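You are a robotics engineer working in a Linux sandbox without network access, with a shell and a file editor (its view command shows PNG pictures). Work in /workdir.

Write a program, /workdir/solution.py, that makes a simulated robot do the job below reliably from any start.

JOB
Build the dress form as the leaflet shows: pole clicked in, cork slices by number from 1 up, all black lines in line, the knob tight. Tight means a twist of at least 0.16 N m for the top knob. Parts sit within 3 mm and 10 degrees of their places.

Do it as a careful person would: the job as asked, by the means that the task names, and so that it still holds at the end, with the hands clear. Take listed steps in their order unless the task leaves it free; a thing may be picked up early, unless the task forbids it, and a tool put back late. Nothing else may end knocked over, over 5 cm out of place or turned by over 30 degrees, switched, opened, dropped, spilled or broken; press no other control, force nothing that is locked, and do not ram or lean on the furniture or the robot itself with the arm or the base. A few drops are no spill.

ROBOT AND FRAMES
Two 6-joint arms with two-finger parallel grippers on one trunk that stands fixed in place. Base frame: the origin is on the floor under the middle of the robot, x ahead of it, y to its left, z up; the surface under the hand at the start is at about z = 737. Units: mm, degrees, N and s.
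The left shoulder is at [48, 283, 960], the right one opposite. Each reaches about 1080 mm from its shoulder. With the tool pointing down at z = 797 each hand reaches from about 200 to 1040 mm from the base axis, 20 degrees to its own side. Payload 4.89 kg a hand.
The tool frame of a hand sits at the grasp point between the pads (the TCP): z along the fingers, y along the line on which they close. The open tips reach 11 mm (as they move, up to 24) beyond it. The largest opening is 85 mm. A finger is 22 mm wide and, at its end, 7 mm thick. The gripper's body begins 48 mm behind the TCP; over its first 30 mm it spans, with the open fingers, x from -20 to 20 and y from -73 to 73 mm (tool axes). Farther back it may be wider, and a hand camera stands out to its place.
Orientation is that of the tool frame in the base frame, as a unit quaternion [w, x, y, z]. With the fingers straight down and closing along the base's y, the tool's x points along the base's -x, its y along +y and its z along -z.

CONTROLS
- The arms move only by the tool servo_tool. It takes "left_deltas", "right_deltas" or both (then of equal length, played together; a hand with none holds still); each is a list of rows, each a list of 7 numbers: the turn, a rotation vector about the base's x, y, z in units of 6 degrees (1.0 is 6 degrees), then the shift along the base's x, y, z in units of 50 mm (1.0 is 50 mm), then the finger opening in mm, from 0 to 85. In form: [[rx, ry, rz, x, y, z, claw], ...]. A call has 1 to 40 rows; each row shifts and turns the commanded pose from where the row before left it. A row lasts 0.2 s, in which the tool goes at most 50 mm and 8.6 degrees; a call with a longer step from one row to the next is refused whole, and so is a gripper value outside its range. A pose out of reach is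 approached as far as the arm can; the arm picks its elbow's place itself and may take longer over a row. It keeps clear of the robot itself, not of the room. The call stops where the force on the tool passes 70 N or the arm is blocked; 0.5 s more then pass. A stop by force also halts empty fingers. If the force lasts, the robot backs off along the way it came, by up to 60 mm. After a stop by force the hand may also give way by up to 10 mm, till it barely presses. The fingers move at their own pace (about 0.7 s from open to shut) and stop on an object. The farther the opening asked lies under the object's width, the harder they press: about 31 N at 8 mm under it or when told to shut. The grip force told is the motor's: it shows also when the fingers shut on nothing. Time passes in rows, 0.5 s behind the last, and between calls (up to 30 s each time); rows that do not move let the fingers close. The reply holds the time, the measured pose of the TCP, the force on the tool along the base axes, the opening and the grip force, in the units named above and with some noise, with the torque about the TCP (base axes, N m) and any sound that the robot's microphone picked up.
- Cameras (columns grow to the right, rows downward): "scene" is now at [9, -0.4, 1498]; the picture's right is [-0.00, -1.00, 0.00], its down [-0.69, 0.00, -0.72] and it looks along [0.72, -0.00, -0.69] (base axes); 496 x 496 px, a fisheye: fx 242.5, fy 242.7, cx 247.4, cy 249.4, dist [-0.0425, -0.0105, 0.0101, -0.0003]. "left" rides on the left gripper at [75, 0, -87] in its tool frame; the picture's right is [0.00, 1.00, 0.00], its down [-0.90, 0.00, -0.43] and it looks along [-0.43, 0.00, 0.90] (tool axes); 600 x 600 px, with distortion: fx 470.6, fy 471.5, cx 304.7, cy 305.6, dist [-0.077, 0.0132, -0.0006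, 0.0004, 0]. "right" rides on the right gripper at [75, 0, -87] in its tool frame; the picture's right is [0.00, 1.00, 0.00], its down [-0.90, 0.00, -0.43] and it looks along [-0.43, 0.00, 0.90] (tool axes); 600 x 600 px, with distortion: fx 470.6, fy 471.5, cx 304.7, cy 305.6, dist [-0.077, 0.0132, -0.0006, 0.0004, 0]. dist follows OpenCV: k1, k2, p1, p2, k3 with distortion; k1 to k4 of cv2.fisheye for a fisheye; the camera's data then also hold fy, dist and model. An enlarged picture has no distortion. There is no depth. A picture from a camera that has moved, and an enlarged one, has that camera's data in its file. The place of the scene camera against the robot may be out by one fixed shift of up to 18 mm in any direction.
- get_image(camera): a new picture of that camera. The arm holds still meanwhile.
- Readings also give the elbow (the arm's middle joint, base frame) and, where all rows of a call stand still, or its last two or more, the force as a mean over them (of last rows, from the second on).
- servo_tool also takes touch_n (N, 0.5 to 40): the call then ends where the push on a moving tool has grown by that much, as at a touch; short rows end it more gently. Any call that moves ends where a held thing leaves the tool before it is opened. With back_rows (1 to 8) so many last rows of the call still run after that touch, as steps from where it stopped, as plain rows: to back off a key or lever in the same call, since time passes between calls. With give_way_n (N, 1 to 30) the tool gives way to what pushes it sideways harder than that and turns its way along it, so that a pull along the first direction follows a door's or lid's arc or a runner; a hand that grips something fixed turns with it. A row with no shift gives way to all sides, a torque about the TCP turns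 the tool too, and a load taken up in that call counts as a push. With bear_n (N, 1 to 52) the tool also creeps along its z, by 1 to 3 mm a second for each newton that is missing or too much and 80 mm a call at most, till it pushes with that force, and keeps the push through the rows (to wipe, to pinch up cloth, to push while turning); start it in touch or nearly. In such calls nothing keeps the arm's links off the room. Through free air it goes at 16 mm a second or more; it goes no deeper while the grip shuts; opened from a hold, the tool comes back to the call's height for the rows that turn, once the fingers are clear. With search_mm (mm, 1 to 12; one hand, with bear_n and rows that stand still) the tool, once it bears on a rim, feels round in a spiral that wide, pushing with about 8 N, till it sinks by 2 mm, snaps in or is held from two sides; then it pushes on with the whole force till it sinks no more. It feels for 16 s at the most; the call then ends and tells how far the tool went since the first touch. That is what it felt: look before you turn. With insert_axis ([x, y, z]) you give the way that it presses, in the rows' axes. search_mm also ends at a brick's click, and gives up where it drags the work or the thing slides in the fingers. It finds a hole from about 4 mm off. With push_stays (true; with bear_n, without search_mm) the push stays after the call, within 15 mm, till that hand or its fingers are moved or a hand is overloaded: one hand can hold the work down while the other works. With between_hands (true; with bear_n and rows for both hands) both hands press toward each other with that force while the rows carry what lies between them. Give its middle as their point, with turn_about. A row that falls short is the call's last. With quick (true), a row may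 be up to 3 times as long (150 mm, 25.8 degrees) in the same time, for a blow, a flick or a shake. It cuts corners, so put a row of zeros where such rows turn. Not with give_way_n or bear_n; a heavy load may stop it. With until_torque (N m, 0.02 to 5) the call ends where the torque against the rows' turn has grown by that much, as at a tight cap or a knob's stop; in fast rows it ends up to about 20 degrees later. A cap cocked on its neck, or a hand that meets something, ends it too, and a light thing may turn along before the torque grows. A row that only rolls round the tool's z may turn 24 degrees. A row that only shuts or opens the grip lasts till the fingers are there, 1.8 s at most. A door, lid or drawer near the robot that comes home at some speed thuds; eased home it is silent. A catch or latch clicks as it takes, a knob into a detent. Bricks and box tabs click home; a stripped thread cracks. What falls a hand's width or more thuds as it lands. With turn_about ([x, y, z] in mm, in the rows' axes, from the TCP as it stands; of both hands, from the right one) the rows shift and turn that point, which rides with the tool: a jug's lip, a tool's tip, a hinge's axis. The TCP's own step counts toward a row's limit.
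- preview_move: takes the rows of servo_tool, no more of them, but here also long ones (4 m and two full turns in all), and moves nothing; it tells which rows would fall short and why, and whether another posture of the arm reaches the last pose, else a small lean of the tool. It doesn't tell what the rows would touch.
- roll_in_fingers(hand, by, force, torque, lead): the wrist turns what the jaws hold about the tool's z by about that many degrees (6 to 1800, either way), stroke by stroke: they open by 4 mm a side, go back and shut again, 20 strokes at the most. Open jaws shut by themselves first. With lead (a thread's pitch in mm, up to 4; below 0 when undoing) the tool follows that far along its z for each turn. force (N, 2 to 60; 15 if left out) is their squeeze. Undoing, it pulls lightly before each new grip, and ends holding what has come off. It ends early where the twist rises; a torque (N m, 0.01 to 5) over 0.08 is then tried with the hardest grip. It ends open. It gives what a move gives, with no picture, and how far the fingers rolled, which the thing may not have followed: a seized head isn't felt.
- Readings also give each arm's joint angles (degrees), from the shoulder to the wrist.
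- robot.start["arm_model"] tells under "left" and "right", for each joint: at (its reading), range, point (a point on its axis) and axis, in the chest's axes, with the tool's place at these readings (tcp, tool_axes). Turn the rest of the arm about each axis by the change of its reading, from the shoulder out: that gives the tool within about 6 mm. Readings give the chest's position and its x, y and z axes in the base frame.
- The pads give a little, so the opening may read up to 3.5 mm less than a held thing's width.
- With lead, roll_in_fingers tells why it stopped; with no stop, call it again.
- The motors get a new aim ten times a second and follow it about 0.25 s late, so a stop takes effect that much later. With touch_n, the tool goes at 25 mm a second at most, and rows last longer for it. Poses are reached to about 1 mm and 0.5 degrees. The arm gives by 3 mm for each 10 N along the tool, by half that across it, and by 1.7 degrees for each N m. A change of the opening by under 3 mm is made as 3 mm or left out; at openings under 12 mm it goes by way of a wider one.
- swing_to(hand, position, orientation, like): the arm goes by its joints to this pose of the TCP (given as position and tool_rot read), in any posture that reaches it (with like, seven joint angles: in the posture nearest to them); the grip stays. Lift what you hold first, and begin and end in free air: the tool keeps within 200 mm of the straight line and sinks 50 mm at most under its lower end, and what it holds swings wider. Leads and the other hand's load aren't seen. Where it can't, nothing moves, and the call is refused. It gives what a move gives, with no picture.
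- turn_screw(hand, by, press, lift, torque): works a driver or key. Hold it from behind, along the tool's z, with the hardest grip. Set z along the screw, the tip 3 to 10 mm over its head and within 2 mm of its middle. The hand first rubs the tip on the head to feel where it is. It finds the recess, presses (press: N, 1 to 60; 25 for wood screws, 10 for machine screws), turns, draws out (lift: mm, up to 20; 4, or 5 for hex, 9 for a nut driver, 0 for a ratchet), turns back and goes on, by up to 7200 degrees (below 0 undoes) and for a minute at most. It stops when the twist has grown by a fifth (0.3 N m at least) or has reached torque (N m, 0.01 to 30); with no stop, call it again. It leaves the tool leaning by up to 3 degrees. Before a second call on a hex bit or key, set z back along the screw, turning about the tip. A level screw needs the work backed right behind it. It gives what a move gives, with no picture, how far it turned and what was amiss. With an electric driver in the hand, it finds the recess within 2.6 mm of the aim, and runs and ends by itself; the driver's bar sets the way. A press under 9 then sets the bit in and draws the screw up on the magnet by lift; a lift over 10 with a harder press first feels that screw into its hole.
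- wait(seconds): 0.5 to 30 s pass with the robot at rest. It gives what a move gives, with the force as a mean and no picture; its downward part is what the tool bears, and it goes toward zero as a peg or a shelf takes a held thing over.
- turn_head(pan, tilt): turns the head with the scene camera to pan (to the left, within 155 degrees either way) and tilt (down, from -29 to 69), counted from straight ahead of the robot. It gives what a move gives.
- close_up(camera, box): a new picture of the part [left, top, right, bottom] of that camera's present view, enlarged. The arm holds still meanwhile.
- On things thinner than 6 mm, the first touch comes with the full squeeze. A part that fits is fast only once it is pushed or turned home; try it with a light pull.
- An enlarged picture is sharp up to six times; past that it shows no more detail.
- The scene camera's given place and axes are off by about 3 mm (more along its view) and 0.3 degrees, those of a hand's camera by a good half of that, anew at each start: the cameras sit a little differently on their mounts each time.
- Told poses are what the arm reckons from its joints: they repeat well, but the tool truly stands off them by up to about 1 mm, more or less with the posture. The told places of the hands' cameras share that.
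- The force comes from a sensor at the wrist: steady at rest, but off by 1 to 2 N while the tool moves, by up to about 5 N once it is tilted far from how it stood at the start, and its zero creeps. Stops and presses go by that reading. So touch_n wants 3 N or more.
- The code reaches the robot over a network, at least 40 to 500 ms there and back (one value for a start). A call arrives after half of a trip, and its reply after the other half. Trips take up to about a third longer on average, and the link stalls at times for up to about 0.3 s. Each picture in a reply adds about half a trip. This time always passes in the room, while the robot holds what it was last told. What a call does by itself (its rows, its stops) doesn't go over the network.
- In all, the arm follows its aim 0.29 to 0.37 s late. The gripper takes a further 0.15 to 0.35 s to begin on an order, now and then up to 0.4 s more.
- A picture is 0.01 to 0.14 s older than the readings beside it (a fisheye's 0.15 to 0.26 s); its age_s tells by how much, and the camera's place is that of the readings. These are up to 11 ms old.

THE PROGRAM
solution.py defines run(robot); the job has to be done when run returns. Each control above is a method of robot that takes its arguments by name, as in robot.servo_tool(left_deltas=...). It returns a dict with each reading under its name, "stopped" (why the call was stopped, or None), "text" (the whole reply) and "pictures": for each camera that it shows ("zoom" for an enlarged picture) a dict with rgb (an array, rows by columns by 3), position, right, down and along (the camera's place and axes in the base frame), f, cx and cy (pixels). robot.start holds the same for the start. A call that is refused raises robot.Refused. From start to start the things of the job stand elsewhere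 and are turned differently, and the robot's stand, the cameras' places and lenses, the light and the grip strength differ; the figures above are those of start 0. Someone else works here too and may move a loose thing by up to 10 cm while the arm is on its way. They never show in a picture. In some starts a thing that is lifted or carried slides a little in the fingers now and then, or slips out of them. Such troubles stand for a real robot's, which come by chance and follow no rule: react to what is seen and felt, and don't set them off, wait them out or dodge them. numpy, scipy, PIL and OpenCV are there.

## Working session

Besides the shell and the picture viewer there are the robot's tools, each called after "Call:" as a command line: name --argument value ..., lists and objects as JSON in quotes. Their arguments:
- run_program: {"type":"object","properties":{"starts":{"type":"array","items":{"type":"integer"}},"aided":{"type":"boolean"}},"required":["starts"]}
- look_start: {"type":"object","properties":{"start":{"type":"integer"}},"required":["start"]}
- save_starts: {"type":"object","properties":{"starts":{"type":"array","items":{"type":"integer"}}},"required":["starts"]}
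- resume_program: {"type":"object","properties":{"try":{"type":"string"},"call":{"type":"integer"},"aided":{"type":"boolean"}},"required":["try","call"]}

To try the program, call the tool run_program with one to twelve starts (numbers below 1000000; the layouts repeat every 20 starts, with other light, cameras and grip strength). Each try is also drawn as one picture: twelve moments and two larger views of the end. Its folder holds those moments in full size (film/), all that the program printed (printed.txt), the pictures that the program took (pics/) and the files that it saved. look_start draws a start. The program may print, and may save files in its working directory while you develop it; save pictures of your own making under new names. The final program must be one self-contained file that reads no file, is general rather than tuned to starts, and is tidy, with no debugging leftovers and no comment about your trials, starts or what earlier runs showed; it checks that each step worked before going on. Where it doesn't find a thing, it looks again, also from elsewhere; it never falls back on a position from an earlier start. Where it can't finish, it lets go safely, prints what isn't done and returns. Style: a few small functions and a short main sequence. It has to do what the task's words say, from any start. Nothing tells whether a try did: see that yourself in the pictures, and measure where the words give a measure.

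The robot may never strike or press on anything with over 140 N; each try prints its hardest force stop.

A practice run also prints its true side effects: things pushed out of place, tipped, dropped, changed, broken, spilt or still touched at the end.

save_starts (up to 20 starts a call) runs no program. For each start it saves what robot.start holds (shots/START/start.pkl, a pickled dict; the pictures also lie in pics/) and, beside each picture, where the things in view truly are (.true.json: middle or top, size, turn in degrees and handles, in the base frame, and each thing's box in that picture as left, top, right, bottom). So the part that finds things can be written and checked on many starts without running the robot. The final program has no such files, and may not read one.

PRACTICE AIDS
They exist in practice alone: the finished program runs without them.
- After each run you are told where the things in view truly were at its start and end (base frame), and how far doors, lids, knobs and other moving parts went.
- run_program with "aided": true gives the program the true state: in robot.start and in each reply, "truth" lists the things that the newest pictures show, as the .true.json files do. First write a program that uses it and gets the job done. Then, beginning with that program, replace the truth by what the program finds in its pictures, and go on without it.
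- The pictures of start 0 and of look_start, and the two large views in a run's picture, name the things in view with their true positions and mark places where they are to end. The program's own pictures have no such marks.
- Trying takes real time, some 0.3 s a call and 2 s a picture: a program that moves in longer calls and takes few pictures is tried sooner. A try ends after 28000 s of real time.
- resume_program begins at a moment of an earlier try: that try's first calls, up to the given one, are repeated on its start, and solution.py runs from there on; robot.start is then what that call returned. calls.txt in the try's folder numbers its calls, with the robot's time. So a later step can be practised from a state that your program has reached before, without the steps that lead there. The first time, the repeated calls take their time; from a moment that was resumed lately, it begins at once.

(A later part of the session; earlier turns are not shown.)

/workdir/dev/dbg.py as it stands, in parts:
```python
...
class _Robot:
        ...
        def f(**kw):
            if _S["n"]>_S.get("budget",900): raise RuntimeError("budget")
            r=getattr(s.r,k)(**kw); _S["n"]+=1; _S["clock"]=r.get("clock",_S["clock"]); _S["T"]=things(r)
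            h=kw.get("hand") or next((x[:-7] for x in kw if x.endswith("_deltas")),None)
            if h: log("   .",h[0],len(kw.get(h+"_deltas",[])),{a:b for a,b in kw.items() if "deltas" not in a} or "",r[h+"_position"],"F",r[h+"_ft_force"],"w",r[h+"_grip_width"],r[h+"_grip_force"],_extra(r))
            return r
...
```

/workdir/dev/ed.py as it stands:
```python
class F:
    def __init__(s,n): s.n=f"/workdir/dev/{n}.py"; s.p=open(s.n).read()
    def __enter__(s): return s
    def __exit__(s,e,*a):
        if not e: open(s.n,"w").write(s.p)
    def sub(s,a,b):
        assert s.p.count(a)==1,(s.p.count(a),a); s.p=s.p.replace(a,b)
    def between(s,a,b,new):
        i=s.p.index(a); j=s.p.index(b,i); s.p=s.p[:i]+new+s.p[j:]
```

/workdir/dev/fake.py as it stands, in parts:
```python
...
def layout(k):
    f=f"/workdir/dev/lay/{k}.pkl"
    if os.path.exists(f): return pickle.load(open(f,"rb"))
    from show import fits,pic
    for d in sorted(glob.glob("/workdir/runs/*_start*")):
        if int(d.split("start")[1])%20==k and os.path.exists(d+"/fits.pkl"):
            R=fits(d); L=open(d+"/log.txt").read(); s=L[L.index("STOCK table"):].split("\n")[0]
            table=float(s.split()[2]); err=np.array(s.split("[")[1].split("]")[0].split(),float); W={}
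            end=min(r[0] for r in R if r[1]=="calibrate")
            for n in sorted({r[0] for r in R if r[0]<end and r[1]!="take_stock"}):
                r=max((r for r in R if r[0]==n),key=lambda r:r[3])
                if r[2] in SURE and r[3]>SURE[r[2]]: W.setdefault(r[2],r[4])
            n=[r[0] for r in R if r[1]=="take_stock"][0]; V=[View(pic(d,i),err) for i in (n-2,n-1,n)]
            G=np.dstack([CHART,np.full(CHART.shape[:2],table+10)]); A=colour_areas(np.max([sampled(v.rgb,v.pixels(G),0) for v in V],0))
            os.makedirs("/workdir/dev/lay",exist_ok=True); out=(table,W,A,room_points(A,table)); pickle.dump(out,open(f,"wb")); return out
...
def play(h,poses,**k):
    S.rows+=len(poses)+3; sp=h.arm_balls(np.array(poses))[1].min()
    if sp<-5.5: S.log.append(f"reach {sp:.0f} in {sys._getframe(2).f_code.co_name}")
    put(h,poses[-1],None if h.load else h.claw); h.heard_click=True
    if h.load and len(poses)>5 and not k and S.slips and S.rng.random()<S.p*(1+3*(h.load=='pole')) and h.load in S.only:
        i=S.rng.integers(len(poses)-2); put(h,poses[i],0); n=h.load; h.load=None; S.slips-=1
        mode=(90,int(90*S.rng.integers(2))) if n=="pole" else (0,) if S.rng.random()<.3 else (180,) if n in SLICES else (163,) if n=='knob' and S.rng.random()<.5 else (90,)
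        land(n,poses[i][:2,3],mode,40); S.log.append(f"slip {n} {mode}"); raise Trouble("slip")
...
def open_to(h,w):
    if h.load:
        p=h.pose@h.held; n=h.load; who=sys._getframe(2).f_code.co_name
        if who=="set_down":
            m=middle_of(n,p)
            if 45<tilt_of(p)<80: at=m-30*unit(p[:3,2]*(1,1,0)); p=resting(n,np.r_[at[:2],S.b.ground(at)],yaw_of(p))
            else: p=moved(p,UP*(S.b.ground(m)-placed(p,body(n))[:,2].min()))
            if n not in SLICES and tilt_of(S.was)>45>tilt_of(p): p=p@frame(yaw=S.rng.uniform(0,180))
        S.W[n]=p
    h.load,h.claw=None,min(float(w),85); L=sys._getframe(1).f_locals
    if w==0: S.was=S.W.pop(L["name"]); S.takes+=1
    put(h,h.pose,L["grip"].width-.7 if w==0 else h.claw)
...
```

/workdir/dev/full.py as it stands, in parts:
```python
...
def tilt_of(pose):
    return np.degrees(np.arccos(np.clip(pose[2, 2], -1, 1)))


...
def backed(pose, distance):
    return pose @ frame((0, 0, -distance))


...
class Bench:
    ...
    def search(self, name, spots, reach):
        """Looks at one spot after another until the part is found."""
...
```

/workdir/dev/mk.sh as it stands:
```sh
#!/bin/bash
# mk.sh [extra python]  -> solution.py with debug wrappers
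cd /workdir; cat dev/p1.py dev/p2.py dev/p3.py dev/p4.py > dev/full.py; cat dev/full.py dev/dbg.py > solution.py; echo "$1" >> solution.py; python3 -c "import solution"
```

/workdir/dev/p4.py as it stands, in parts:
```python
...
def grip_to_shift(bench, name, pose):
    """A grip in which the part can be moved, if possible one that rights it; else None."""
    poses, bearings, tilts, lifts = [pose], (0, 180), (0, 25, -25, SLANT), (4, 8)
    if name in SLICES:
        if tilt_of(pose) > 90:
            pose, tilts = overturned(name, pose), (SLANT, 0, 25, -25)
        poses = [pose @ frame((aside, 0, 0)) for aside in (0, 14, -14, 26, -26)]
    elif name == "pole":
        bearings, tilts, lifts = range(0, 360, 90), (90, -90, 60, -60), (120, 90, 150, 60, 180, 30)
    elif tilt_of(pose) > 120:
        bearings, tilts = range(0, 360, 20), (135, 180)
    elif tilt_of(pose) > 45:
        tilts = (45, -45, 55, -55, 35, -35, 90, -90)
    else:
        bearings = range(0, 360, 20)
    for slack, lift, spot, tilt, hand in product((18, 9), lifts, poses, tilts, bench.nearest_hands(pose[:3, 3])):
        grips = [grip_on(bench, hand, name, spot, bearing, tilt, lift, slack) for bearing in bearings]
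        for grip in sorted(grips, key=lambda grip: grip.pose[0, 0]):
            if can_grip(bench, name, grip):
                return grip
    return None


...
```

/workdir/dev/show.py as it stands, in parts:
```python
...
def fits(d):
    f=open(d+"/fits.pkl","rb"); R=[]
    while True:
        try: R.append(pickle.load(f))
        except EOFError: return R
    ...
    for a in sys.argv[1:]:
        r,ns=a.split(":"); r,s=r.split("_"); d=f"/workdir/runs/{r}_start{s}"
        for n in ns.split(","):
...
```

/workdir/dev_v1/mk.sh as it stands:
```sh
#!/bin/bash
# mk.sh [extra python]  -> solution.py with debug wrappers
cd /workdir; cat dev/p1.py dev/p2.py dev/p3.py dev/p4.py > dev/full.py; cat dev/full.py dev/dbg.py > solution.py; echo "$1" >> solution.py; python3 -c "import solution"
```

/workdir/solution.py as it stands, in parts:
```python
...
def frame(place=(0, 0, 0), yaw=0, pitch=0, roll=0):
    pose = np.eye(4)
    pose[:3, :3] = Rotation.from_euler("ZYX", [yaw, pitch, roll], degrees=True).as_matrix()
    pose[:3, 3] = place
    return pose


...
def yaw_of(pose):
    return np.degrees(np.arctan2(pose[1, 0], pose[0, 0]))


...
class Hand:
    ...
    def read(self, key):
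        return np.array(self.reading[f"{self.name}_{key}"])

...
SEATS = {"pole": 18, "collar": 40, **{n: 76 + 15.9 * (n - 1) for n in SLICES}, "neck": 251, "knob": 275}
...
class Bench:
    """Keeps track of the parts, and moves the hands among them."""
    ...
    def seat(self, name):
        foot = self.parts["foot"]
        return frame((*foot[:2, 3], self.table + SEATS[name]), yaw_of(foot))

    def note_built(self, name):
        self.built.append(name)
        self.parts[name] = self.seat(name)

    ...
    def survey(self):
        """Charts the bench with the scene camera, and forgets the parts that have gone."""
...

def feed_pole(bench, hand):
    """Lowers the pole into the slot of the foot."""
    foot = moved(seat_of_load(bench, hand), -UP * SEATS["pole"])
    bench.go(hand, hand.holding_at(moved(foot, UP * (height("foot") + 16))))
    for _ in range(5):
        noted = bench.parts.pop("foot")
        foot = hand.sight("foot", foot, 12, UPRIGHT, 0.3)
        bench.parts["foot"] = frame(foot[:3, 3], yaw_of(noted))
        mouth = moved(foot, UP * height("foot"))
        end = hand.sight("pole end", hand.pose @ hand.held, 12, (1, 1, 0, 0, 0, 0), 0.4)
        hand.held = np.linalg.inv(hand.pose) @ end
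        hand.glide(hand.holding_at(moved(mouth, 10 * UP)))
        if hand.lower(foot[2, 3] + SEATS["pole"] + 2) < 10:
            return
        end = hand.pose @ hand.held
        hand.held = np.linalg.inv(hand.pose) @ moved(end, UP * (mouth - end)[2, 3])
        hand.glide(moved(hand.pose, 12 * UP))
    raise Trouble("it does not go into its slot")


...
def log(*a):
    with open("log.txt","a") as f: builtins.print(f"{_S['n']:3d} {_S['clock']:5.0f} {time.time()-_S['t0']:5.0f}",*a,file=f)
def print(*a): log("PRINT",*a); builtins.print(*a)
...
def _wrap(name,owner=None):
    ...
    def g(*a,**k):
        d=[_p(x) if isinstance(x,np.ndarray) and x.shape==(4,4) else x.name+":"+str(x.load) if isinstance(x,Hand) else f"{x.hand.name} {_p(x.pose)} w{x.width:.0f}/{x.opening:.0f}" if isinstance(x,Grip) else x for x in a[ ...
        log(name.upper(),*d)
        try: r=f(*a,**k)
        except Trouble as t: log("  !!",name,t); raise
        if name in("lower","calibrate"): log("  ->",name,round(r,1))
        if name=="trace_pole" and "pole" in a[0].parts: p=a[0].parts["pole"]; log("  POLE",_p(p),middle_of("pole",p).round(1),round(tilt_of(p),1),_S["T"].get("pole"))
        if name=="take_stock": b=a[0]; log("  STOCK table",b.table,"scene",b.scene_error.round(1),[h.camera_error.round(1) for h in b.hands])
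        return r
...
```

```bash
cd /workdir; sed -i 's/        bearings, tilts = range(0, 360, 20), (135, 180)/        tilts = (135, -135, 145, -145, 180)/' dev/p4.py; dev/mk.sh; sed -i "s/(163,) if n=='knob' and S.rng.random()<.5/(163,) if n=='knob' and S.rng.random()<.8/; s/            else: p=moved(p,UP\*(S.b.ground(m)/            elif n=='knob' and tilt_of(p)>170: p=resting(n,np.r_[m[:2],S.b.ground(m)],S.rng.uniform(0,360),163)\n            else: p=moved(p,UP*(S.b.ground(m)/" dev/fake.py; ONLY="['knob']" timeout 560 python3 dev/fake.py "[21,22,23,25,27,28,29,34,36,37,39,41,42,43]" v
```

```text
21 FAIL 100s rows 1678 takes 17 moved 4; slip knob (163,); Trouble with the knob: no room to set the knob down.; Stopped because the knob could not be mounted.
22 FAIL 78s rows 1793 takes 19 moved 10; slip knob (163,); Trouble with the knob: no room to set the knob down.; Stopped because the knob could not be mounted.
23 FAIL 105s rows 1784 takes 18 moved collar; slip knob (90,); slip knob (163,); Trouble with the knob: no room to set the knob down.; Stopped because the knob could not be mounted.
25 FAIL 124s rows 1682 takes 17 moved 7; slip knob (163,); Trouble with the knob: no room to set the knob down.; Stopped because the knob could not be mounted.
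27 FAIL 116s rows 1644 takes 17 moved collar; slip knob (0,); slip knob (163,); Trouble with the knob: no room to set the knob down.; Stopped because the knob could not be mounted.
28 FAIL 93s rows 2205 takes 22 moved 9; slip knob (0,); slip knob (163,); Trouble with the knob: no room to set the knob down.; Stopped because the knob could not be mounted.
29 FAIL 97s rows 1855 takes 19 push 2; moved knob; slip knob (163,); Trouble with the knob: no room to set the knob down.; Stopped because the knob could not be mounted.
34 FAIL 121s rows 1747 takes 18 moved collar; slip knob (90,); slip knob (163,); Trouble with the knob: no room to set the knob down.; Stopped because the knob could not be mounted.
36 FAIL 111s rows 1839 takes 19 moved 5; slip knob (163,); Trouble with the knob: no room to set the knob down.; Stopped because the knob could not be mounted.
```

```bash
cd /workdir/dev; cat > /tmp/e.py <<'EOF'
from ed import F
with F("p4") as f:
    f.sub('''        tilts = (135, -135, 145, -145, 180)''','''        tilts, lifts = (135, -135, 180), (12,)''')
    f.sub('''    if tilt_of(pose) > 45:
        lowest =''','''    if abs(tilt) > 90:
        pads = backed(pads, 7)  # off the axis, so that the part can be laid on its side
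    if tilt_of(pose) > 45:
        lowest =''')
EOF
PYTHONPATH=. python3 /tmp/e.py; cd ..; dev/mk.sh;  ONLY="['knob']" timeout 560 python3 dev/fake.py "[21,22,23,25,27,28,29,34]" v
```

```text
21 ok 23s rows 2277 takes 23 moved 4; slip knob (163,)
22 ok 16s rows 2345 takes 25 moved 10; slip knob (163,); slip knob (90,)
23 ok 20s rows 1905 takes 19 moved collar; slip knob (90,); slip knob (163,); slip knob (0,)
25 ok 32s rows 2207 takes 22 moved 7; slip knob (163,); slip knob (90,)
27 ok 32s rows 1984 takes 20 moved collar; slip knob (0,); slip knob (163,); slip knob (90,)
28 ok 32s rows 2637 takes 26 moved 9; slip knob (0,); slip knob (163,)
29 ok 23s rows 2044 takes 21 push 2; moved knob; slip knob (163,); slip knob (0,)
34 ok 39s rows 2172 takes 22 moved collar; slip knob (90,); slip knob (163,)
8 of 8
```

```bash
cd /workdir; cat > dev/res.py <<'EOF'
# res.py RUNDIR NEXTPART -> extra code that resumes with a preset bench
import sys,re; sys.path[:0]=["/workdir/dev"]
from show import *
d="/workdir/runs/"+sys.argv[1]; nxt=eval(sys.argv[2]); L=open(d+"/log.txt").read(); s=L[L.index("STOCK table"):].split("\n")[0]
n=[float(x) for x in re.findall(r"-?\d+\.?\d*",s)]; R=fits(d)
foot=[r for r in R if r[2]=="foot" and r[1]=="feed_pole"][-1][4]; f0=[r for r in R if r[2]=="foot"][0][4]; block=max([r for r in R if r[2]=="block"],key=lambda r:r[3])[4]
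print(f'''
def _stock(b):
    b.table={n[0]}; b.scene_error=np.array({n[1:4]}); b.hands[0].camera_error=np.array({n[4:7]}); b.hands[1].camera_error=np.array({n[7:10]})
    b.parts["foot"]=frame({foot[:3,3].tolist()},{yaw_of(f0)}); b.parts["block"]=np.array({block.tolist()})
    names=list(SEATS)[:list(SEATS).index({nxt!r})]
    for n in names: b.parts[n]=b.seat(n)
    b.loose=lambda:[]; b.survey(); del b.loose
    for n in names: b.note_built(n)
Bench.take_stock=_stock
draw_foot_nearer=lambda b:None
_m2=mount
def mount(b,n):
    if n not in b.built: _m2(b,n)
''')
EOF
dev/mk.sh "$(python3 dev/res.py 018_start23 "'knob'")
_S['budget']=200"; tail -20 solution.py | cut -c1-200; sed -n 475,479p runs/018_start23/calls.txt | cut -c1-120
```

```text
for _n in "mount take set_down push nudge shift seat_pole press_home thread screw_on".split(): _wrap(_n)
for _n in "survey search take_stock calibrate trace_pole".split(): _wrap(_n,Bench)
_wrap("lower",Hand)
_run=run
def run(robot):
    r=_Robot(robot); _run(r); r.close_up(camera="scene",box=[180,160,320,300]); log("END")

def _stock(b):
    b.table=734.4586969782756; b.scene_error=np.array([0.5, -5.3, -18.0]); b.hands[0].camera_error=np.array([-1.9, 2.2, -1.3]); b.hands[1].camera_error=np.array([-0.6, 1.0, 1.3])
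    b.parts["foot"]=frame([793.1517848223272, -80.97596246539986, 735.1159471592134],-95.71525000742211); b.parts["block"]=np.array([[0.05999838726998944, -0.9981984740145624, 0.0, 863.8574255357395],
    names=list(SEATS)[:list(SEATS).index('knob')]
    for n in names: b.parts[n]=b.seat(n)
    b.loose=lambda:[]; b.survey(); del b.loose
    for n in names: b.note_built(n)
Bench.take_stock=_stock
draw_foot_nearer=lambda b:None
_m2=mount
def mount(b,n):
    if n not in b.built: _m2(b,n)
_S['budget']=200
475 924.9 s servo_tool
476 926.0 s servo_tool
477 928.8 s servo_tool
478 932.0 s servo_tool
479 932.0 s close_up
```

Call:
resume_program --try "018_start23" --call 478 --aided true

```text
start 23: the program crashed; ended at 932 s after 0 calls; force stops 0; side effects: none; picture: runs/019_start23/film.png
truly, at the start (base frame, mm): form foot middle [794.0, -80.0, 755.0], turned -96.0 degrees; wooden collar middle [816.0, 385.0, 752.0], turned 18.0 degrees; cork slice middle [770.0, -243.0, 752.0], turned -87.0 degrees; cork slice middle [911.0, 282.0, 752.0], turned 58.0 degrees; cork slice middle [610.0, -361.0, 752.0], turned -10.0 degrees; cork slice middle [620.0, 49.0, 752.0], turned -39.0 degrees; cork slice middle [629.0, 279.0, 752.0], turned 99.0 degrees; cork slice middle [638.0, -212.0, 752.0], turned 63.0 degrees; cork slice middle [712.0, -384.0, 752.0], turned 100.0 degrees; cork slice middle [765.0, 73.0, 752.0], turned -90.0 degrees; cork slice middle [871.0, -250.0, 752.0], turned -83.0 degrees; cork slice middle [775.0, 205.0, 752.0], turned -98.0 degrees; cork slice middle [878.0, 67.0, 752.0], turned -87.0 degrees; neck piece middle [671.0, 349.0, 745.0], turned 90.0 degrees; flat pole middle [868.0, -439.0, 879.0], turned -93.0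 degrees; top knob middle [682.0, -468.0, 756.0], turned 29.0 degrees
truly, at the end (base frame, mm): form foot middle [794.0, -80.0, 755.0], turned -96.0 degrees; wooden collar middle [794.0, -81.0, 792.0], turned -96.0 degrees; cork slice middle [796.0, -80.0, 818.0], turned -96.0 degrees; cork slice middle [796.0, -80.0, 834.0], turned -95.0 degrees; cork slice middle [796.0, -81.0, 850.0], turned -96.0 degrees; cork slice middle [795.0, -81.0, 866.0], turned -95.0 degrees; cork slice middle [794.0, -80.0, 882.0], turned -95.0 degrees; cork slice middle [793.0, -81.0, 898.0], turned -96.0 degrees; cork slice middle [791.0, -80.0, 914.0], turned -95.0 degrees; cork slice middle [790.0, -80.0, 930.0], turned -96.0 degrees; cork slice middle [789.0, -80.0, 946.0], turned -96.0 degrees; cork slice middle [792.0, -81.0, 962.0], turned -96.0 degrees; cork slice middle [795.0, -80.0, 978.0], turned -96.0 degrees; neck piece middle [794.0, -80.0, 997.0], turned -97.0 degrees; top knob middle [700.0, -316.0, 756.0], turned 37.0 degrees
Traceback (most recent call last):
  File "solution.py", line 1448, in run
    r=_Robot(robot); _run(r); r.close_up(camera="scene",box=[180,160,320,300]); log("END")
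                     ~~~~^^^
  File "solution.py", line 1379, in run
    bench.take_stock()
    ~~~~~~~~~~~~~~~~^^
  File "solution.py", line 1455, in _stock
    b.loose=lambda:[]; b.survey(); del b.loose
                       ~~~~~~~~^^
  File "solution.py", line 1435, in g
    try: r=f(*a,**k)
           ~^^^^^^^^
  File "solution.py", line 763, in survey
    size = len(self.robot.start["pictures"]["scene"]["rgb"])
               ~~~~~~~~~~~~~~~~~~~~~~~~~~~~^^^^^^^^^
KeyError: 'scene'
```

```bash
cd /workdir; sed -i 's/^def _stock(b):/def _stock(b):\n    b.robot.start["pictures"]={{c:b.robot.r.get_image(camera=c)["pictures"][c] for c in ("scene","left","right")}}; _S["n"]+=3/' dev/res.py; dev/mk.sh "$(python3 dev/res.py 018_start23 "'knob'")
_S['budget']=200"
```

```text
(no output)
```

Call:
resume_program --try "018_start23" --call 478 --aided true

```text
start 23: the program ran to its end; ended at 1190 s after 65 calls; force stops 0; side effects: none; picture: runs/020_start23/film.png
truly, at the start (base frame, mm): form foot middle [794.0, -80.0, 755.0], turned -96.0 degrees; wooden collar middle [816.0, 385.0, 752.0], turned 18.0 degrees; cork slice middle [770.0, -243.0, 752.0], turned -87.0 degrees; cork slice middle [911.0, 282.0, 752.0], turned 58.0 degrees; cork slice middle [610.0, -361.0, 752.0], turned -10.0 degrees; cork slice middle [620.0, 49.0, 752.0], turned -39.0 degrees; cork slice middle [629.0, 279.0, 752.0], turned 99.0 degrees; cork slice middle [638.0, -212.0, 752.0], turned 63.0 degrees; cork slice middle [712.0, -384.0, 752.0], turned 100.0 degrees; cork slice middle [765.0, 73.0, 752.0], turned -90.0 degrees; cork slice middle [871.0, -250.0, 752.0], turned -83.0 degrees; cork slice middle [775.0, 205.0, 752.0], turned -98.0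 degrees; cork slice middle [878.0, 67.0, 752.0], turned -87.0 degrees; neck piece middle [671.0, 349.0, 745.0], turned 90.0 degrees; flat pole middle [868.0, -439.0, 879.0], turned -93.0 degrees; top knob middle [682.0, -468.0, 756.0], turned 29.0 degrees
truly, at the end (base frame, mm): form foot middle [794.0, -80.0, 755.0], turned -96.0 degrees; wooden collar middle [794.0, -81.0, 792.0], turned -96.0 degrees; cork slice middle [796.0, -81.0, 818.0], turned -96.0 degrees; cork slice middle [796.0, -80.0, 834.0], turned -95.0 degrees; cork slice middle [796.0, -81.0, 850.0], turned -96.0 degrees; cork slice middle [795.0, -81.0, 866.0], turned -95.0 degrees; cork slice middle [794.0, -80.0, 882.0], turned -95.0 degrees; cork slice middle [793.0, -81.0, 898.0], turned -96.0 degrees; cork slice middle [791.0, -80.0, 914.0], turned -95.0 degrees; cork slice middle [790.0, -80.0, 930.0], turned -96.0 degrees; cork slice middle [789.0, -80.0, 946.0], turned -96.0 degrees; cork slice middle [792.0, -81.0, 962.0], turned -96.0 degrees; cork slice middle [794.0, -81.0, 978.0], turned -96.0 degrees; neck piece middle [794.0, -81.0, 997.0], turned -96.0 degrees; top knob middle [794.0, -80.0, 1022.0], turned -46.0 degrees
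```

```bash
cd /workdir; grep -v "   \. " runs/020_start23/log.txt | grep -v SURVEY | cut -c1-170 | head -40
```

```text
  6     0     5 MOUNT knob
  9     0     6 SEARCH knob
 11   936     8   FIT search knob 0.82 [ 698.  -313.6  768.2] [130.9  17.  180. ] moved [-8.   6.4 23.7] err [ 0.3 -0.2  0.7] yaw 93.9 tilt 163.0/163
 11   936     8 SHIFT knob
 11   936     8 TAKE knob right [ 706.5 -323.4  774.7] [-49.1  28.  180. ] w27/45
 13   941    11   FIT take knob 0.84 [ 698.4 -313.3  767.1] [127.4  17.  180. ] moved [ 0.4  0.3 -1.2] err [ 0.5 -0.1 -0.3] yaw 90.4 tilt 163.0/163
 17   948    15 SET_DOWN right:knob [0. 0. 0.]
 26   963    26 SEARCH knob
 28   966    29   FIT search knob 0.75 [ 699.3 -314.9  754.8] [-50.2  90.    0. ] moved [-10.7  13.1  -3.2] err [ 1.  -0.1 -3.2] yaw -93.6 tilt 90.0/90
 28   966    29 SHIFT knob
 28   966    29 TAKE knob right [ 717.9 -337.1  771.9] [-50.2  45.  180. ] w27/45
 30   972    32   FIT take knob 0.96 [ 700.8 -317.   758.6] [-49.9  90.    0. ] moved [ 1.5 -2.1  0.6] err [ 2.5 -2.2  0.6] yaw -93.3 tilt 90.0/90
 34   978    36 SET_DOWN right:knob [0. 0. 0.]
 43   993    49 SEARCH knob
 45   996    51   FIT search knob 0.80 [ 728.7 -350.3  745.2] [-0.1  0.   0. ] moved [-13.3   3.7   0.7] err [-0.3 -0.3  1.2] yaw 48.9 tilt 0.0/0
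 45   996    51 TAKE knob right [ 728.7 -350.3  772.8] [180.   0. 180.] w27/45
 47   999    53   FIT take knob 0.80 [ 728.6 -350.2  745.2] [0.3 0.  0. ] moved [-0.1  0.   0.7] err [-0.4 -0.2  1.2] yaw 49.3 tilt 0.0/0
 51  1006    57 SCREW_ON right:knob
 53  1008    60   FIT check_load knob 0.77 [ 789.9 -120.2 1029.5] [-5.7  0.   0.3] moved [0.6 0.1 0. ] err [-0.1 -0.3  1.5] yaw 49.3 tilt 0.3/0
 54  1008    61   FIT screw_on neck 0.77 [793.6 -80.3 986.9] [-96.3   0.    0. ] moved [0.4 0.7 1.4] err [-0.4 -0.3  0.9] yaw 0.7 tilt 0.0/0
 56  1011    62 LOWER right:knob 1016.8781755176942
 58  1014    67   -> lower -0.3
 65  1189   450 END
```

```bash
cd /workdir; grep -h "Trouble\|Stopped" runs/0{08,09,10,11,12,13,14,15,16,17,18}*/printed.txt | sed 's/Not on the form.*//' | sort | uniq -c | sort -rn | head -30; grep -H "FIT take" runs/01*/log.txt | python3 -c "
import sys,re
for l in sys.stdin:
    m=re.search(r'moved \[(.*?)\]',l)
    v=[float(x) for x in m.group(1).split()]
    e=re.search(r'err \[(.*?)\]',l); e=[float(x) for x in e.group(1).split()] if e else [0,0]
    sc=float(l.split('[')[0].split()[-1])
    if max(abs(v[0]),abs(v[1]),abs(e[0]),abs(e[1]))>8 or sc<0.5: print(l[5:16],' '.join(l.split(':')[1].split()[:7]),v,e)
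"
```

```text
     50 Trouble with the pole: the fingers missed the pole.
     40 Trouble with the pole: the pole does not click in.
     21 Trouble with the pole: it slipped out of the fingers.
     10 Stopped because the pole could not be mounted. 
      8 Trouble with the neck: no hand can get at the neck.
      8 Trouble with the collar: the collar is not where it was expected.
      7 Trouble with the pole: the foot is not where it was expected.
      7 Trouble with the pole: no free way for the right hand.
      7 Trouble with the knob: no hand can get at the knob.
      7 Trouble with slice 4: it slipped out of the fingers.
      6 Trouble with the pole: the block is not where it was expected.
      6 Trouble with the neck: the neck is not where it was expected.
      6 Trouble with the collar: no room to set the collar down.
      6 Trouble with the collar: no free way for the left hand.
      6 Trouble with slice 7: no free way for the right hand.
      6 Trouble with slice 1: no free way for the left hand.
      5 Trouble with slice 1: no free way for the right hand.
      4 Trouble with the neck: it slipped out of the fingers.
      4 Trouble with the knob: it slipped out of the fingers.
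      4 Trouble with the collar: it slipped out of the fingers.
      4 Trouble with slice 4: slice 4 could not be gripped.
      4 Trouble with slice 1: forced flip.
      3 Stopped because the test ends. 
      3 Stopped because the collar could not be mounted. 
      2 Trouble with slice 1: slice 1 is not where it was expected.
      2 Trouble with slice 1: no hand can get at slice 1.
      2 Stopped because the neck could not be mounted. 
      2 Stopped because slice 4 is nowhere to be seen. 
      2 Stopped because slice 1 could not be mounted. 
      1 Trouble with the pole: the pole could not be gripped.
012_start0/ 12 16 16 FIT take_stock foot 0.00 [43.9, 29.9, 0.0] [44.2, 27.6, 1.9]
012_start0/ 12 16 16 FIT take_stock foot 0.00 [43.9, 29.9, 0.0] [44.2, 27.6, 1.9]
012_start0/ 107 226 187 FIT take 1 0.10 [-13.0, -0.6, 5.1] [56.7, 48.4, 4.6]
012_start1/ 12 12 13 FIT take_stock foot 0.00 [39.7, 27.7, 0.0] [38.7, 28.1, -3.2]
012_start1/ 12 12 13 FIT take_stock foot 0.04 [-2.6, -8.7, 0.1] [-3.7, -8.2, -3.1]
012_start2/ 12 16 16 FIT take_stock foot 0.00 [42.0, 31.4, 0.0] [42.4, 27.4, -1.6]
012_start2/ 12 16 16 FIT take_stock foot 0.81 [-2.0, -4.1, 14.7] [-1.6, -8.1, 13.1]
012_start2/ 12 16 16 FIT take_stock foot 0.00 [42.0, 31.4, 0.0] [42.4, 27.4, -1.6]
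012_start2/ 164 356 290 FIT take 4 0.14 [-24.3, -14.8, 10.3] [-69.0, -35.7, 8.7]
013_start10 12 17 18 FIT take_stock foot 0.00 [38.8, 29.0, 0.0] [35.3, 28.9, 2.6]
013_start10 12 17 19 FIT take_stock foot 0.00 [21.7, 4.0, 0.0] [18.2, 3.9, 2.6]
013_start12 12 14 14 FIT take_stock foot 0.15 [4.5, 7.1, 7.3] [2.3, 5.5, 6.3]
013_start12 12 14 14 FIT take_stock foot 0.00 [41.9, 35.4, -0.0] [39.7, 33.8, -1.0]
013_start13 12 16 17 FIT take_stock foot 0.00 [-39.9, -0.3, 0.0] [-39.8, -2.0, -3.9]
013_start13 12 16 18 FIT take_stock foot 0.00 [43.7, 33.3, 0.0] [43.7, 31.7, -3.9]
013_start14 12 16 17 FIT take_stock foot 0.00 [45.1, 32.2, 0.0] [44.3, 33.0, -1.6]
013_start14 12 16 17 FIT take_stock foot 0.00 [45.1, 32.2, 0.0] [44.3, 33.0, -1.6]
013_start15 12 18 23 FIT take_stock foot 0.00 [43.7, 32.6, 0.0] [43.1, 32.1, -3.4]
013_start15 12 18 24 FIT take_stock foot 0.00 [43.7, 32.6, 0.0] [43.1, 32.1, -3.4]
013_start15 112 233 282 FIT take collar 0.43 [-0.1, 0.8, 1.0] [-0.2, -0.4, -1.5]
013_start15 120 249 294 FIT take collar 0.44 [0.1, 0.2, 1.1] [-0.2, 0.0, -1.4]
013_start15 128 264 307 FIT take collar 0.41 [0.3, -0.3, 1.0] [-0.0, -0.5, -1.5]
013_start15 136 279 319 FIT take collar 0.42 [-0.2, -0.2, 0.9] [-0.1, -0.4, -1.6]
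013_start15 144 294 333 FIT take collar 0.42 [0.1, 0.1, 1.0] [-0.2, -0.3, -1.5]
013_start15 152 309 345 FIT take collar 0.41 [-0.1, 0.4, 1.0] [-0.3, 0.1, -1.6]
013_start17 12 16 19 FIT take_stock foot 0.00 [45.7, 31.8, 0.0] [45.4, 27.9, 0.4]
013_start17 12 16 19 FIT take_stock foot 0.00 [45.7, 31.8, 0.0] [45.4, 27.9, 0.4]
013_start19 12 16 22 FIT take_stock foot 0.06 [20.9, 7.5, -1.4] [20.9, 5.1, -4.7]
013_start19 12 16 23 FIT take_stock foot 0.00 [42.7, 34.8, 0.0] [42.7, 32.4, -3.3]
013_start2/ 12 16 17 FIT take_stock foot 0.00 [42.0, 31.4, 0.0] [42.5, 27.7, -1.7]
013_start2/ 12 16 17 FIT take_stock foot 0.81 [-2.1, -4.4, 14.8] [-1.6, -8.1, 13.1]
013_start2/ 12 16 17 FIT take_stock foot 0.00 [42.0, 31.4, 0.0] [42.5, 27.7, -1.7]
013_start4/ 12 16 18 FIT take_stock foot 0.00 [44.0, 30.7, 0.0] [41.3, 31.8, 2.0]
013_start4/ 12 16 18 FIT take_stock foot 0.78 [-10.7, -0.6, 24.2] [-13.4, 0.5, 26.2]
013_start4/ 12 16 18 FIT take_stock foot 0.00 [44.0, 30.7, 0.0] [41.3, 31.8, 2.0]
013_start8/ 12 15 16 FIT take_stock foot 0.00 [43.6, 27.8, 0.0] [43.1, 28.2, 2.7]
013_start8/ 12 15 16 FIT take_stock foot 0.79 [-9.3, -3.5, 14.3] [-9.8, -3.1, 17.0]
013_start8/ 12 15 16 FIT take_stock foot 0.03 [-39.5, -23.0, -1.2] [-40.0, -22.6, 1.5]
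013_start8/ 339 690 717 FIT take neck 0.36 [1.8, 0.9, -0.1] [0.5, -0.7, 0.4]
013_start8/ 347 703 726 FIT take neck 0.38 [0.7, 0.6, -0.2] [0.5, -0.8, 0.3]
013_start8/ 355 716 736 FIT take neck 0.38 [0.9, 0.6, -0.0] [0.6, -0.7, 0.5]
013_start8/ 363 728 745 FIT take neck 0.37 [0.7, 0.3, -0.1] [0.6, -1.0, 0.3]
013_start8/ 371 741 755 FIT take neck 0.37 [0.7, 0.6, -0.2] [0.3, -0.9, 0.3]
013_start8/ 379 754 764 FIT take neck 0.38 [1.0, 0.4, -0.1] [0.6, -0.8, 0.4]
014_start13 12 16 15 FIT take_stock foot 0.00 [-15.3, -23.6, 0.0] [-15.3, -24.9, -3.7]
014_start13 12 16 15 FIT take_stock foot 0.00 [43.6, 33.4, 0.0] [43.6, 32.1, -3.7]
014_start13 272 546 511 FIT take 1 0.17 [12.9, -24.5, -10.9] [-12.7, 34.3, -13.8]
014_start15 12 18 15 FIT take_stock foot 0.00 [43.7, 32.7, 0.0] [43.0, 32.1, -3.4]
014_start15 12 18 15 FIT take_stock foot 0.00 [43.7, 32.7, 0.0] [43.0, 32.1, -3.4]
014_start15 354 810 776 FIT take 10 0.16 [6.9, -2.3, -3.1] [-51.4, 16.4, -5.8]
014_start16 12 16 14 FIT take_stock foot 0.00 [42.4, 31.0, -0.0] [40.7, 31.2, 2.0]
014_start16 12 16 15 FIT take_stock foot 0.00 [42.4, 31.0, -0.0] [40.7, 31.2, 2.0]
014_start17 12 16 20 FIT take_stock foot 0.00 [45.8, 31.8, 0.0] [45.4, 27.9, 0.5]
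014_start17 12 16 20 FIT take_stock foot 0.00 [45.8, 31.8, 0.0] [45.4, 27.9, 0.5]
014_start18 12 15 14 FIT take_stock foot 0.00 [42.4, 31.5, -0.0] [40.6, 28.6, 0.1]
014_start18 12 15 15 FIT take_stock foot 0.00 [42.4, 31.5, 0.0] [40.6, 28.6, 0.1]
014_start18 93 183 214 FIT take collar 0.25 [-9.5, -9.3, -1.1] [-3.9, -70.6, -1.3]
014_start8/ 12 15 19 FIT take_stock foot 0.00 [43.6, 27.8, 0.0] [43.1, 28.1, 2.4]
014_start8/ 12 15 19 FIT take_stock foot 0.80 [-9.3, -3.5, 14.4] [-9.8, -3.1, 16.9]
014_start8/ 12 15 20 FIT take_stock foot 0.03 [-41.9, -22.5, -1.0] [-42.5, -22.1, 1.5]
015_start11 12 14 12 FIT take_stock foot 0.00 [41.4, 32.9, 0.0] [39.9, 28.6, -0.0]
015_start11 12 14 13 FIT take_stock foot 0.00 [41.4, 32.9, 0.0] [39.9, 28.6, -0.0]
015_start11 89 172 163 FIT take block 0.41 [1.0, 4.0, -6.5] [0, 0]
015_start11 105 191 176 FIT take block 0.48 [-0.6, 4.1, -5.6] [0, 0]
015_start11 125 218 194 FIT take block 0.41 [0.4, 4.2, -6.3] [0, 0]
015_start11 141 238 207 FIT take block 0.44 [1.0, 4.1, -6.5] [0, 0]
015_start11 161 265 225 FIT take block 0.40 [-0.2, 4.1, -5.5] [0, 0]
015_start11 176 283 237 FIT take block 0.48 [3.5, 3.8, -8.9] [0, 0]
015_start11 197 310 254 FIT take block 0.44 [1.4, 4.0, -7.2] [0, 0]
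015_start3/ 12 18 15 FIT take_stock foot 0.00 [45.3, 28.4, 0.0] [45.2, 26.1, 2.5]
015_start3/ 12 18 15 FIT take_stock foot 0.79 [-6.2, 12.5, 14.8] [-6.4, 10.1, 17.3]
015_start3/ 12 18 15 FIT take_stock foot 0.00 [45.3, 28.4, 0.0] [45.2, 26.1, 2.5]
015_start3/ 91 224 192 FIT take block 0.49 [-2.7, 2.4, -4.2] [0, 0]
015_start3/ 112 261 214 FIT take block 0.46 [4.4, 1.9, -9.4] [0, 0]
015_start3/ 133 298 235 FIT take block 0.49 [4.4, 1.8, -9.6] [0, 0]
015_start3/ 153 333 255 FIT take block 0.46 [-3.4, 2.7, -3.6] [0, 0]
015_start3/ 174 369 274 FIT take block 0.47 [3.8, 1.9, -9.2] [0, 0]
015_start3/ 195 405 294 FIT take block 0.47 [-2.7, 2.6, -4.3] [0, 0]
015_start3/ 216 441 314 FIT take block 0.46 [-2.7, 2.4, -4.3] [0, 0]
015_start5/ 12 16 14 FIT take_stock foot 0.00 [44.4, 32.3, 0.0] [43.4, 29.7, 1.5]
015_start5/ 12 16 14 FIT take_stock foot 0.00 [44.4, 32.3, 0.0] [43.4, 29.7, 1.5]
015_start5/ 91 197 176 FIT take block 0.46 [1.6, 2.4, -8.5] [0, 0]
015_start5/ 111 227 195 FIT take block 0.45 [-2.8, 2.0, -5.0] [0, 0]
015_start5/ 132 258 215 FIT take block 0.44 [5.2, 2.7, -11.1] [0, 0]
015_start5/ 134 260 217 FIT take block 0.46 [8.8, 1.6, 1.0] [0, 0]
015_start5/ 154 290 236 FIT take block 0.46 [-1.1, 2.3, -6.1] [0, 0]
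015_start5/ 175 322 254 FIT take block 0.45 [-1.5, 2.2, -6.0] [0, 0]
015_start5/ 195 351 272 FIT take block 0.40 [-2.4, 1.9, -5.1] [0, 0]
015_start5/ 211 374 285 FIT take block 0.45 [-2.1, 2.3, -5.8] [0, 0]
015_start6/ 12 15 14 FIT take_stock foot 0.00 [43.7, 31.1, 0.0] [40.3, 28.8, -4.3]
015_start6/ 12 15 14 FIT take_stock foot 0.85 [-5.9, -1.8, 18.2] [-9.2, -4.1, 13.8]
015_start6/ 12 15 14 FIT take_stock foot 0.00 [43.7, 31.1, -0.0] [40.3, 28.8, -4.3]
015_start7/ 12 16 14 FIT take_stock foot 0.00 [45.5, 28.8, 0.0] [43.7, 27.2, 0.9]
015_start7/ 12 16 14 FIT take_stock foot 0.00 [45.5, 28.8, 0.0] [43.7, 27.2, 0.9]
015_start7/ 112 222 199 FIT take block 0.31 [6.0, -0.1, -1.7] [0, 0]
015_start7/ 147 271 231 FIT take block 0.49 [-4.3, 2.7, -4.7] [0, 0]
015_start7/ 168 300 247 FIT take block 0.45 [-5.7, 2.9, -3.5] [0, 0]
015_start9/ 12 14 14 FIT take_stock foot 0.00 [41.5, 32.2, 0.0] [42.7, 30.9, 0.2]
015_start9/ 12 14 14 FIT take_stock foot 0.00 [41.5, 32.2, 0.0] [42.7, 30.9, 0.2]
016_start3/ 12 19 14 FIT take_stock foot 0.00 [45.3, 28.5, 0.0] [45.6, 26.1, 2.7]
016_start3/ 12 19 14 FIT take_stock foot 0.79 [-6.8, 12.5, 15.0] [-6.6, 10.2, 17.7]
016_start3/ 12 19 15 FIT take_stock foot 0.00 [45.3, 28.4, 0.0] [45.6, 26.1, 2.7]
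016_start5/ 12 16 12 FIT take_stock foot 0.00 [44.4, 32.3, 0.0] [43.3, 29.7, 1.0]
016_start5/ 12 16 13 FIT take_stock foot 0.00 [44.4, 32.3, 0.0] [43.3, 29.7, 1.0]
016_start5/ 123 300 257 FIT take 9 0.94 [9.5, 2.0, 0.1] [-0.6, -0.2, 0.7]
016_start6/ 12 14 11 FIT take_stock foot 0.00 [43.7, 31.1, 0.0] [40.3, 28.6, -4.3]
016_start6/ 12 14 12 FIT take_stock foot 0.85 [-5.9, -1.5, 18.2] [-9.3, -4.1, 13.9]
016_start6/ 12 14 12 FIT take_stock foot 0.00 [43.7, 31.1, 0.0] [40.4, 28.6, -4.3]
016_start9/ 12 14 11 FIT take_stock foot 0.00 [41.5, 32.2, -0.0] [42.8, 30.9, 0.0]
016_start9/ 12 14 12 FIT take_stock foot 0.00 [41.5, 32.2, 0.0] [42.8, 30.9, 0.0]
016_start9/ 90 207 203 FIT take pole 0.74 [1.1, -1.1, -1.1] [-14.7, -21.3, 8.4]
017_start11 12 14 12 FIT take_stock foot 0.00 [41.4, 32.9, 0.0] [39.9, 28.7, -0.0]
017_start11 12 14 12 FIT take_stock foot 0.00 [41.4, 32.9, 0.0] [39.9, 28.7, -0.0]
017_start3/ 12 19 18 FIT take_stock foot 0.00 [45.3, 28.4, 0.0] [45.5, 26.0, 2.7]
017_start3/ 12 19 18 FIT take_stock foot 0.79 [-6.6, 12.6, 14.7] [-6.5, 10.2, 17.4]
017_start3/ 12 19 18 FIT take_stock foot 0.00 [45.3, 28.4, 0.0] [45.5, 26.0, 2.7]
017_start5/ 12 16 14 FIT take_stock foot 0.00 [44.4, 32.3, 0.0] [43.4, 29.8, 1.3]
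017_start5/ 12 16 14 FIT take_stock foot 0.00 [44.4, 32.3, 0.0] [43.4, 29.7, 1.3]
017_start6/ 12 15 13 FIT take_stock foot 0.00 [43.7, 31.1, 0.0] [40.2, 28.6, -4.3]
017_start6/ 12 15 13 FIT take_stock foot 0.85 [-5.7, -1.5, 18.1] [-9.2, -4.1, 13.8]
017_start6/ 12 15 13 FIT take_stock foot 0.00 [43.7, 31.1, 0.0] [40.2, 28.6, -4.3]
017_start9/ 12 14 13 FIT take_stock foot 0.00 [41.5, 32.2, -0.0] [42.7, 31.2, -0.4]
017_start9/ 12 14 13 FIT take_stock foot 0.00 [41.5, 32.2, 0.0] [42.7, 31.2, -0.4]
018_start23 12 14 13 FIT take_stock foot 0.00 [45.1, 28.5, 0.0] [44.0, 27.4, 2.1]
018_start23 12 14 13 FIT take_stock foot 0.00 [45.1, 28.5, 0.0] [44.0, 27.4, 2.1]
018_start23 370 745 712 FIT take 9 0.92 [28.8, 5.3, 1.2] [1.0, 0.1, 1.6]
018_start25 12 15 15 FIT take_stock foot 0.00 [44.1, 32.3, 0.0] [42.0, 30.6, -1.9]
018_start25 12 15 15 FIT take_stock foot 0.00 [44.1, 32.3, 0.0] [42.0, 30.6, -1.9]
018_start26 12 15 17 FIT take_stock foot 0.00 [44.2, 31.1, 0.0] [40.9, 28.0, -1.2]
018_start26 12 15 17 FIT take_stock foot 0.00 [44.2, 31.1, 0.0] [40.9, 28.0, -1.2]
018_start27 12 17 16 FIT take_stock foot 0.00 [45.1, 28.9, 0.0] [41.6, 29.9, 0.7]
018_start27 12 17 16 FIT take_stock foot 0.79 [-6.8, -1.3, 14.4] [-10.3, -0.3, 15.1]
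018_start27 12 17 16 FIT take_stock foot 0.00 [45.1, 28.9, 0.0] [41.6, 29.9, 0.7]
018_start29 12 16 17 FIT take_stock foot 0.00 [41.8, 32.2, -0.0] [42.7, 30.2, 1.6]
018_start29 12 16 17 FIT take_stock foot 0.00 [41.9, 32.2, 0.0] [42.7, 30.2, 1.6]
018_start29 109 241 276 FIT take collar 0.09 [8.2, 8.9, 3.8] [20.5, 87.9, 4.0]
018_start31 12 13 13 FIT take_stock foot 0.00 [38.5, -10.4, 0.0] [36.1, -11.1, -0.8]
018_start31 12 13 13 FIT take_stock foot 0.00 [41.4, 33.0, 0.0] [39.0, 32.3, -0.8]
```

```bash
cd /workdir; dev/mk.sh; awk 'length>105 {print FILENAME":"FNR": "$0}' dev/p[1-4].py | cut -c5-; python3 -m pyflakes dev/full.py 2>&1 | head
```

```text
p1.py:274:         left, middle, right = (self.colours(placed(end, [(x, y, -3) for x in range(5, 12)])) for y in (-8, 0, 8))
p1.py:351:             inside, outside = sampled(self.rgb, pixels + np.multiply.outer((3, -3), inward) * self.scale(middle))
p2.py:98:         roll, swing = np.degrees(np.arccos(np.clip([(x * outward).sum(1), abs((z * left).sum(1))], -1, 1)))
p2.py:179:         self.held = np.linalg.inv(self.pose) @ self.sight(self.load, self.pose @ self.held, 12, free, 0.4)
p3.py:149:         for end, level, pull in product(ends, (top, top + 60, self.table + 150, self.table + 350), (0, 100, 220)):
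p3.py:150:             yield moved(end, pull * unit((hand.home - end)[:3, 3] * (1, 1, 0)) + UP * (level - end[2, 3]))
p3.py:152:             yield turned(moved(end, self.dice.normal(30 * UP, 50)), UP * self.dice.normal(0, 30), end[:3, 3])
p3.py:161:             return self.clear(hand, poses, balls, np.minimum(apart(poses, ends).min(1) / 90, 1) * (margin + 5) - 5)
p3.py:257:         if name in ("collar", "neck") and tilt > 80 and pose[:3, 2] @ (middle - self.seat(name)[:3, 3]) < 0:
p3.py:279:         fits = [(*view.fit(name, ways_to_rest(name, place, fallen), reach, freedom(name)), name) for name in names]
p3.py:305:             self.parts["pole"] = frame(ends[0] - UP * (4 if flat else 7), heading, pitch) @ frame(yaw=90 * flat)
p3.py:350:         level = [n for n, pose in self.parts.items() if n in SLICES and np.isclose(pose[2, 3], self.table + BOARD)]
p3.py:360:                     tops.append(placed(hand.sight(name, self.parts[name], 15, UPRIGHT, SURE[name]), 16 * UP))
p4.py:40:         way = [backed(end, 24 if name == "knob" else 70), *(moved(end, UP * rise) for rise in np.linspace(8, travel, 5))]
p4.py:60:         if can_grip(bench, name, grip, margin) and seat_for(bench, hand, name, held, grip.width) is not None:
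p4.py:80:     for slack, lift, spot, tilt, hand in product((18, 9), lifts, poses, tilts, bench.nearest_hands(pose[:3, 3])):
p4.py:205:         for (turn, tilt), hand in product(((90, 0), (270, 0), (90, 40), (270, 40), (0, 40)), bench.nearest_hands(middle)):
p4.py:208:             path = np.vstack([line(backed(start, 70), start), line(start, end), line(end, backed(end, 70))])
p4.py:242:             pin_for(bench, grip.hand, seat_for(bench, grip.hand, name, held, grip.width) @ np.linalg.inv(held))
p4.py:366:         hand.reading = bench.robot.roll_in_fingers(hand=hand.name, by=by, lead=1 if by > 0 else -1, **options)
p4.py:377:     bench.go(hand, moved(above, 40 * above[:3, 1] * np.sign(above[:3, 1] @ (hand.shoulder - above[:3, 3]))))
p4.py:402:     for hand, pose in sorted(product(bench.hands, poses), key=lambda pair: len(line(pair[0].pose, pair[1]))):
python3.13: No module named pyflakes
```

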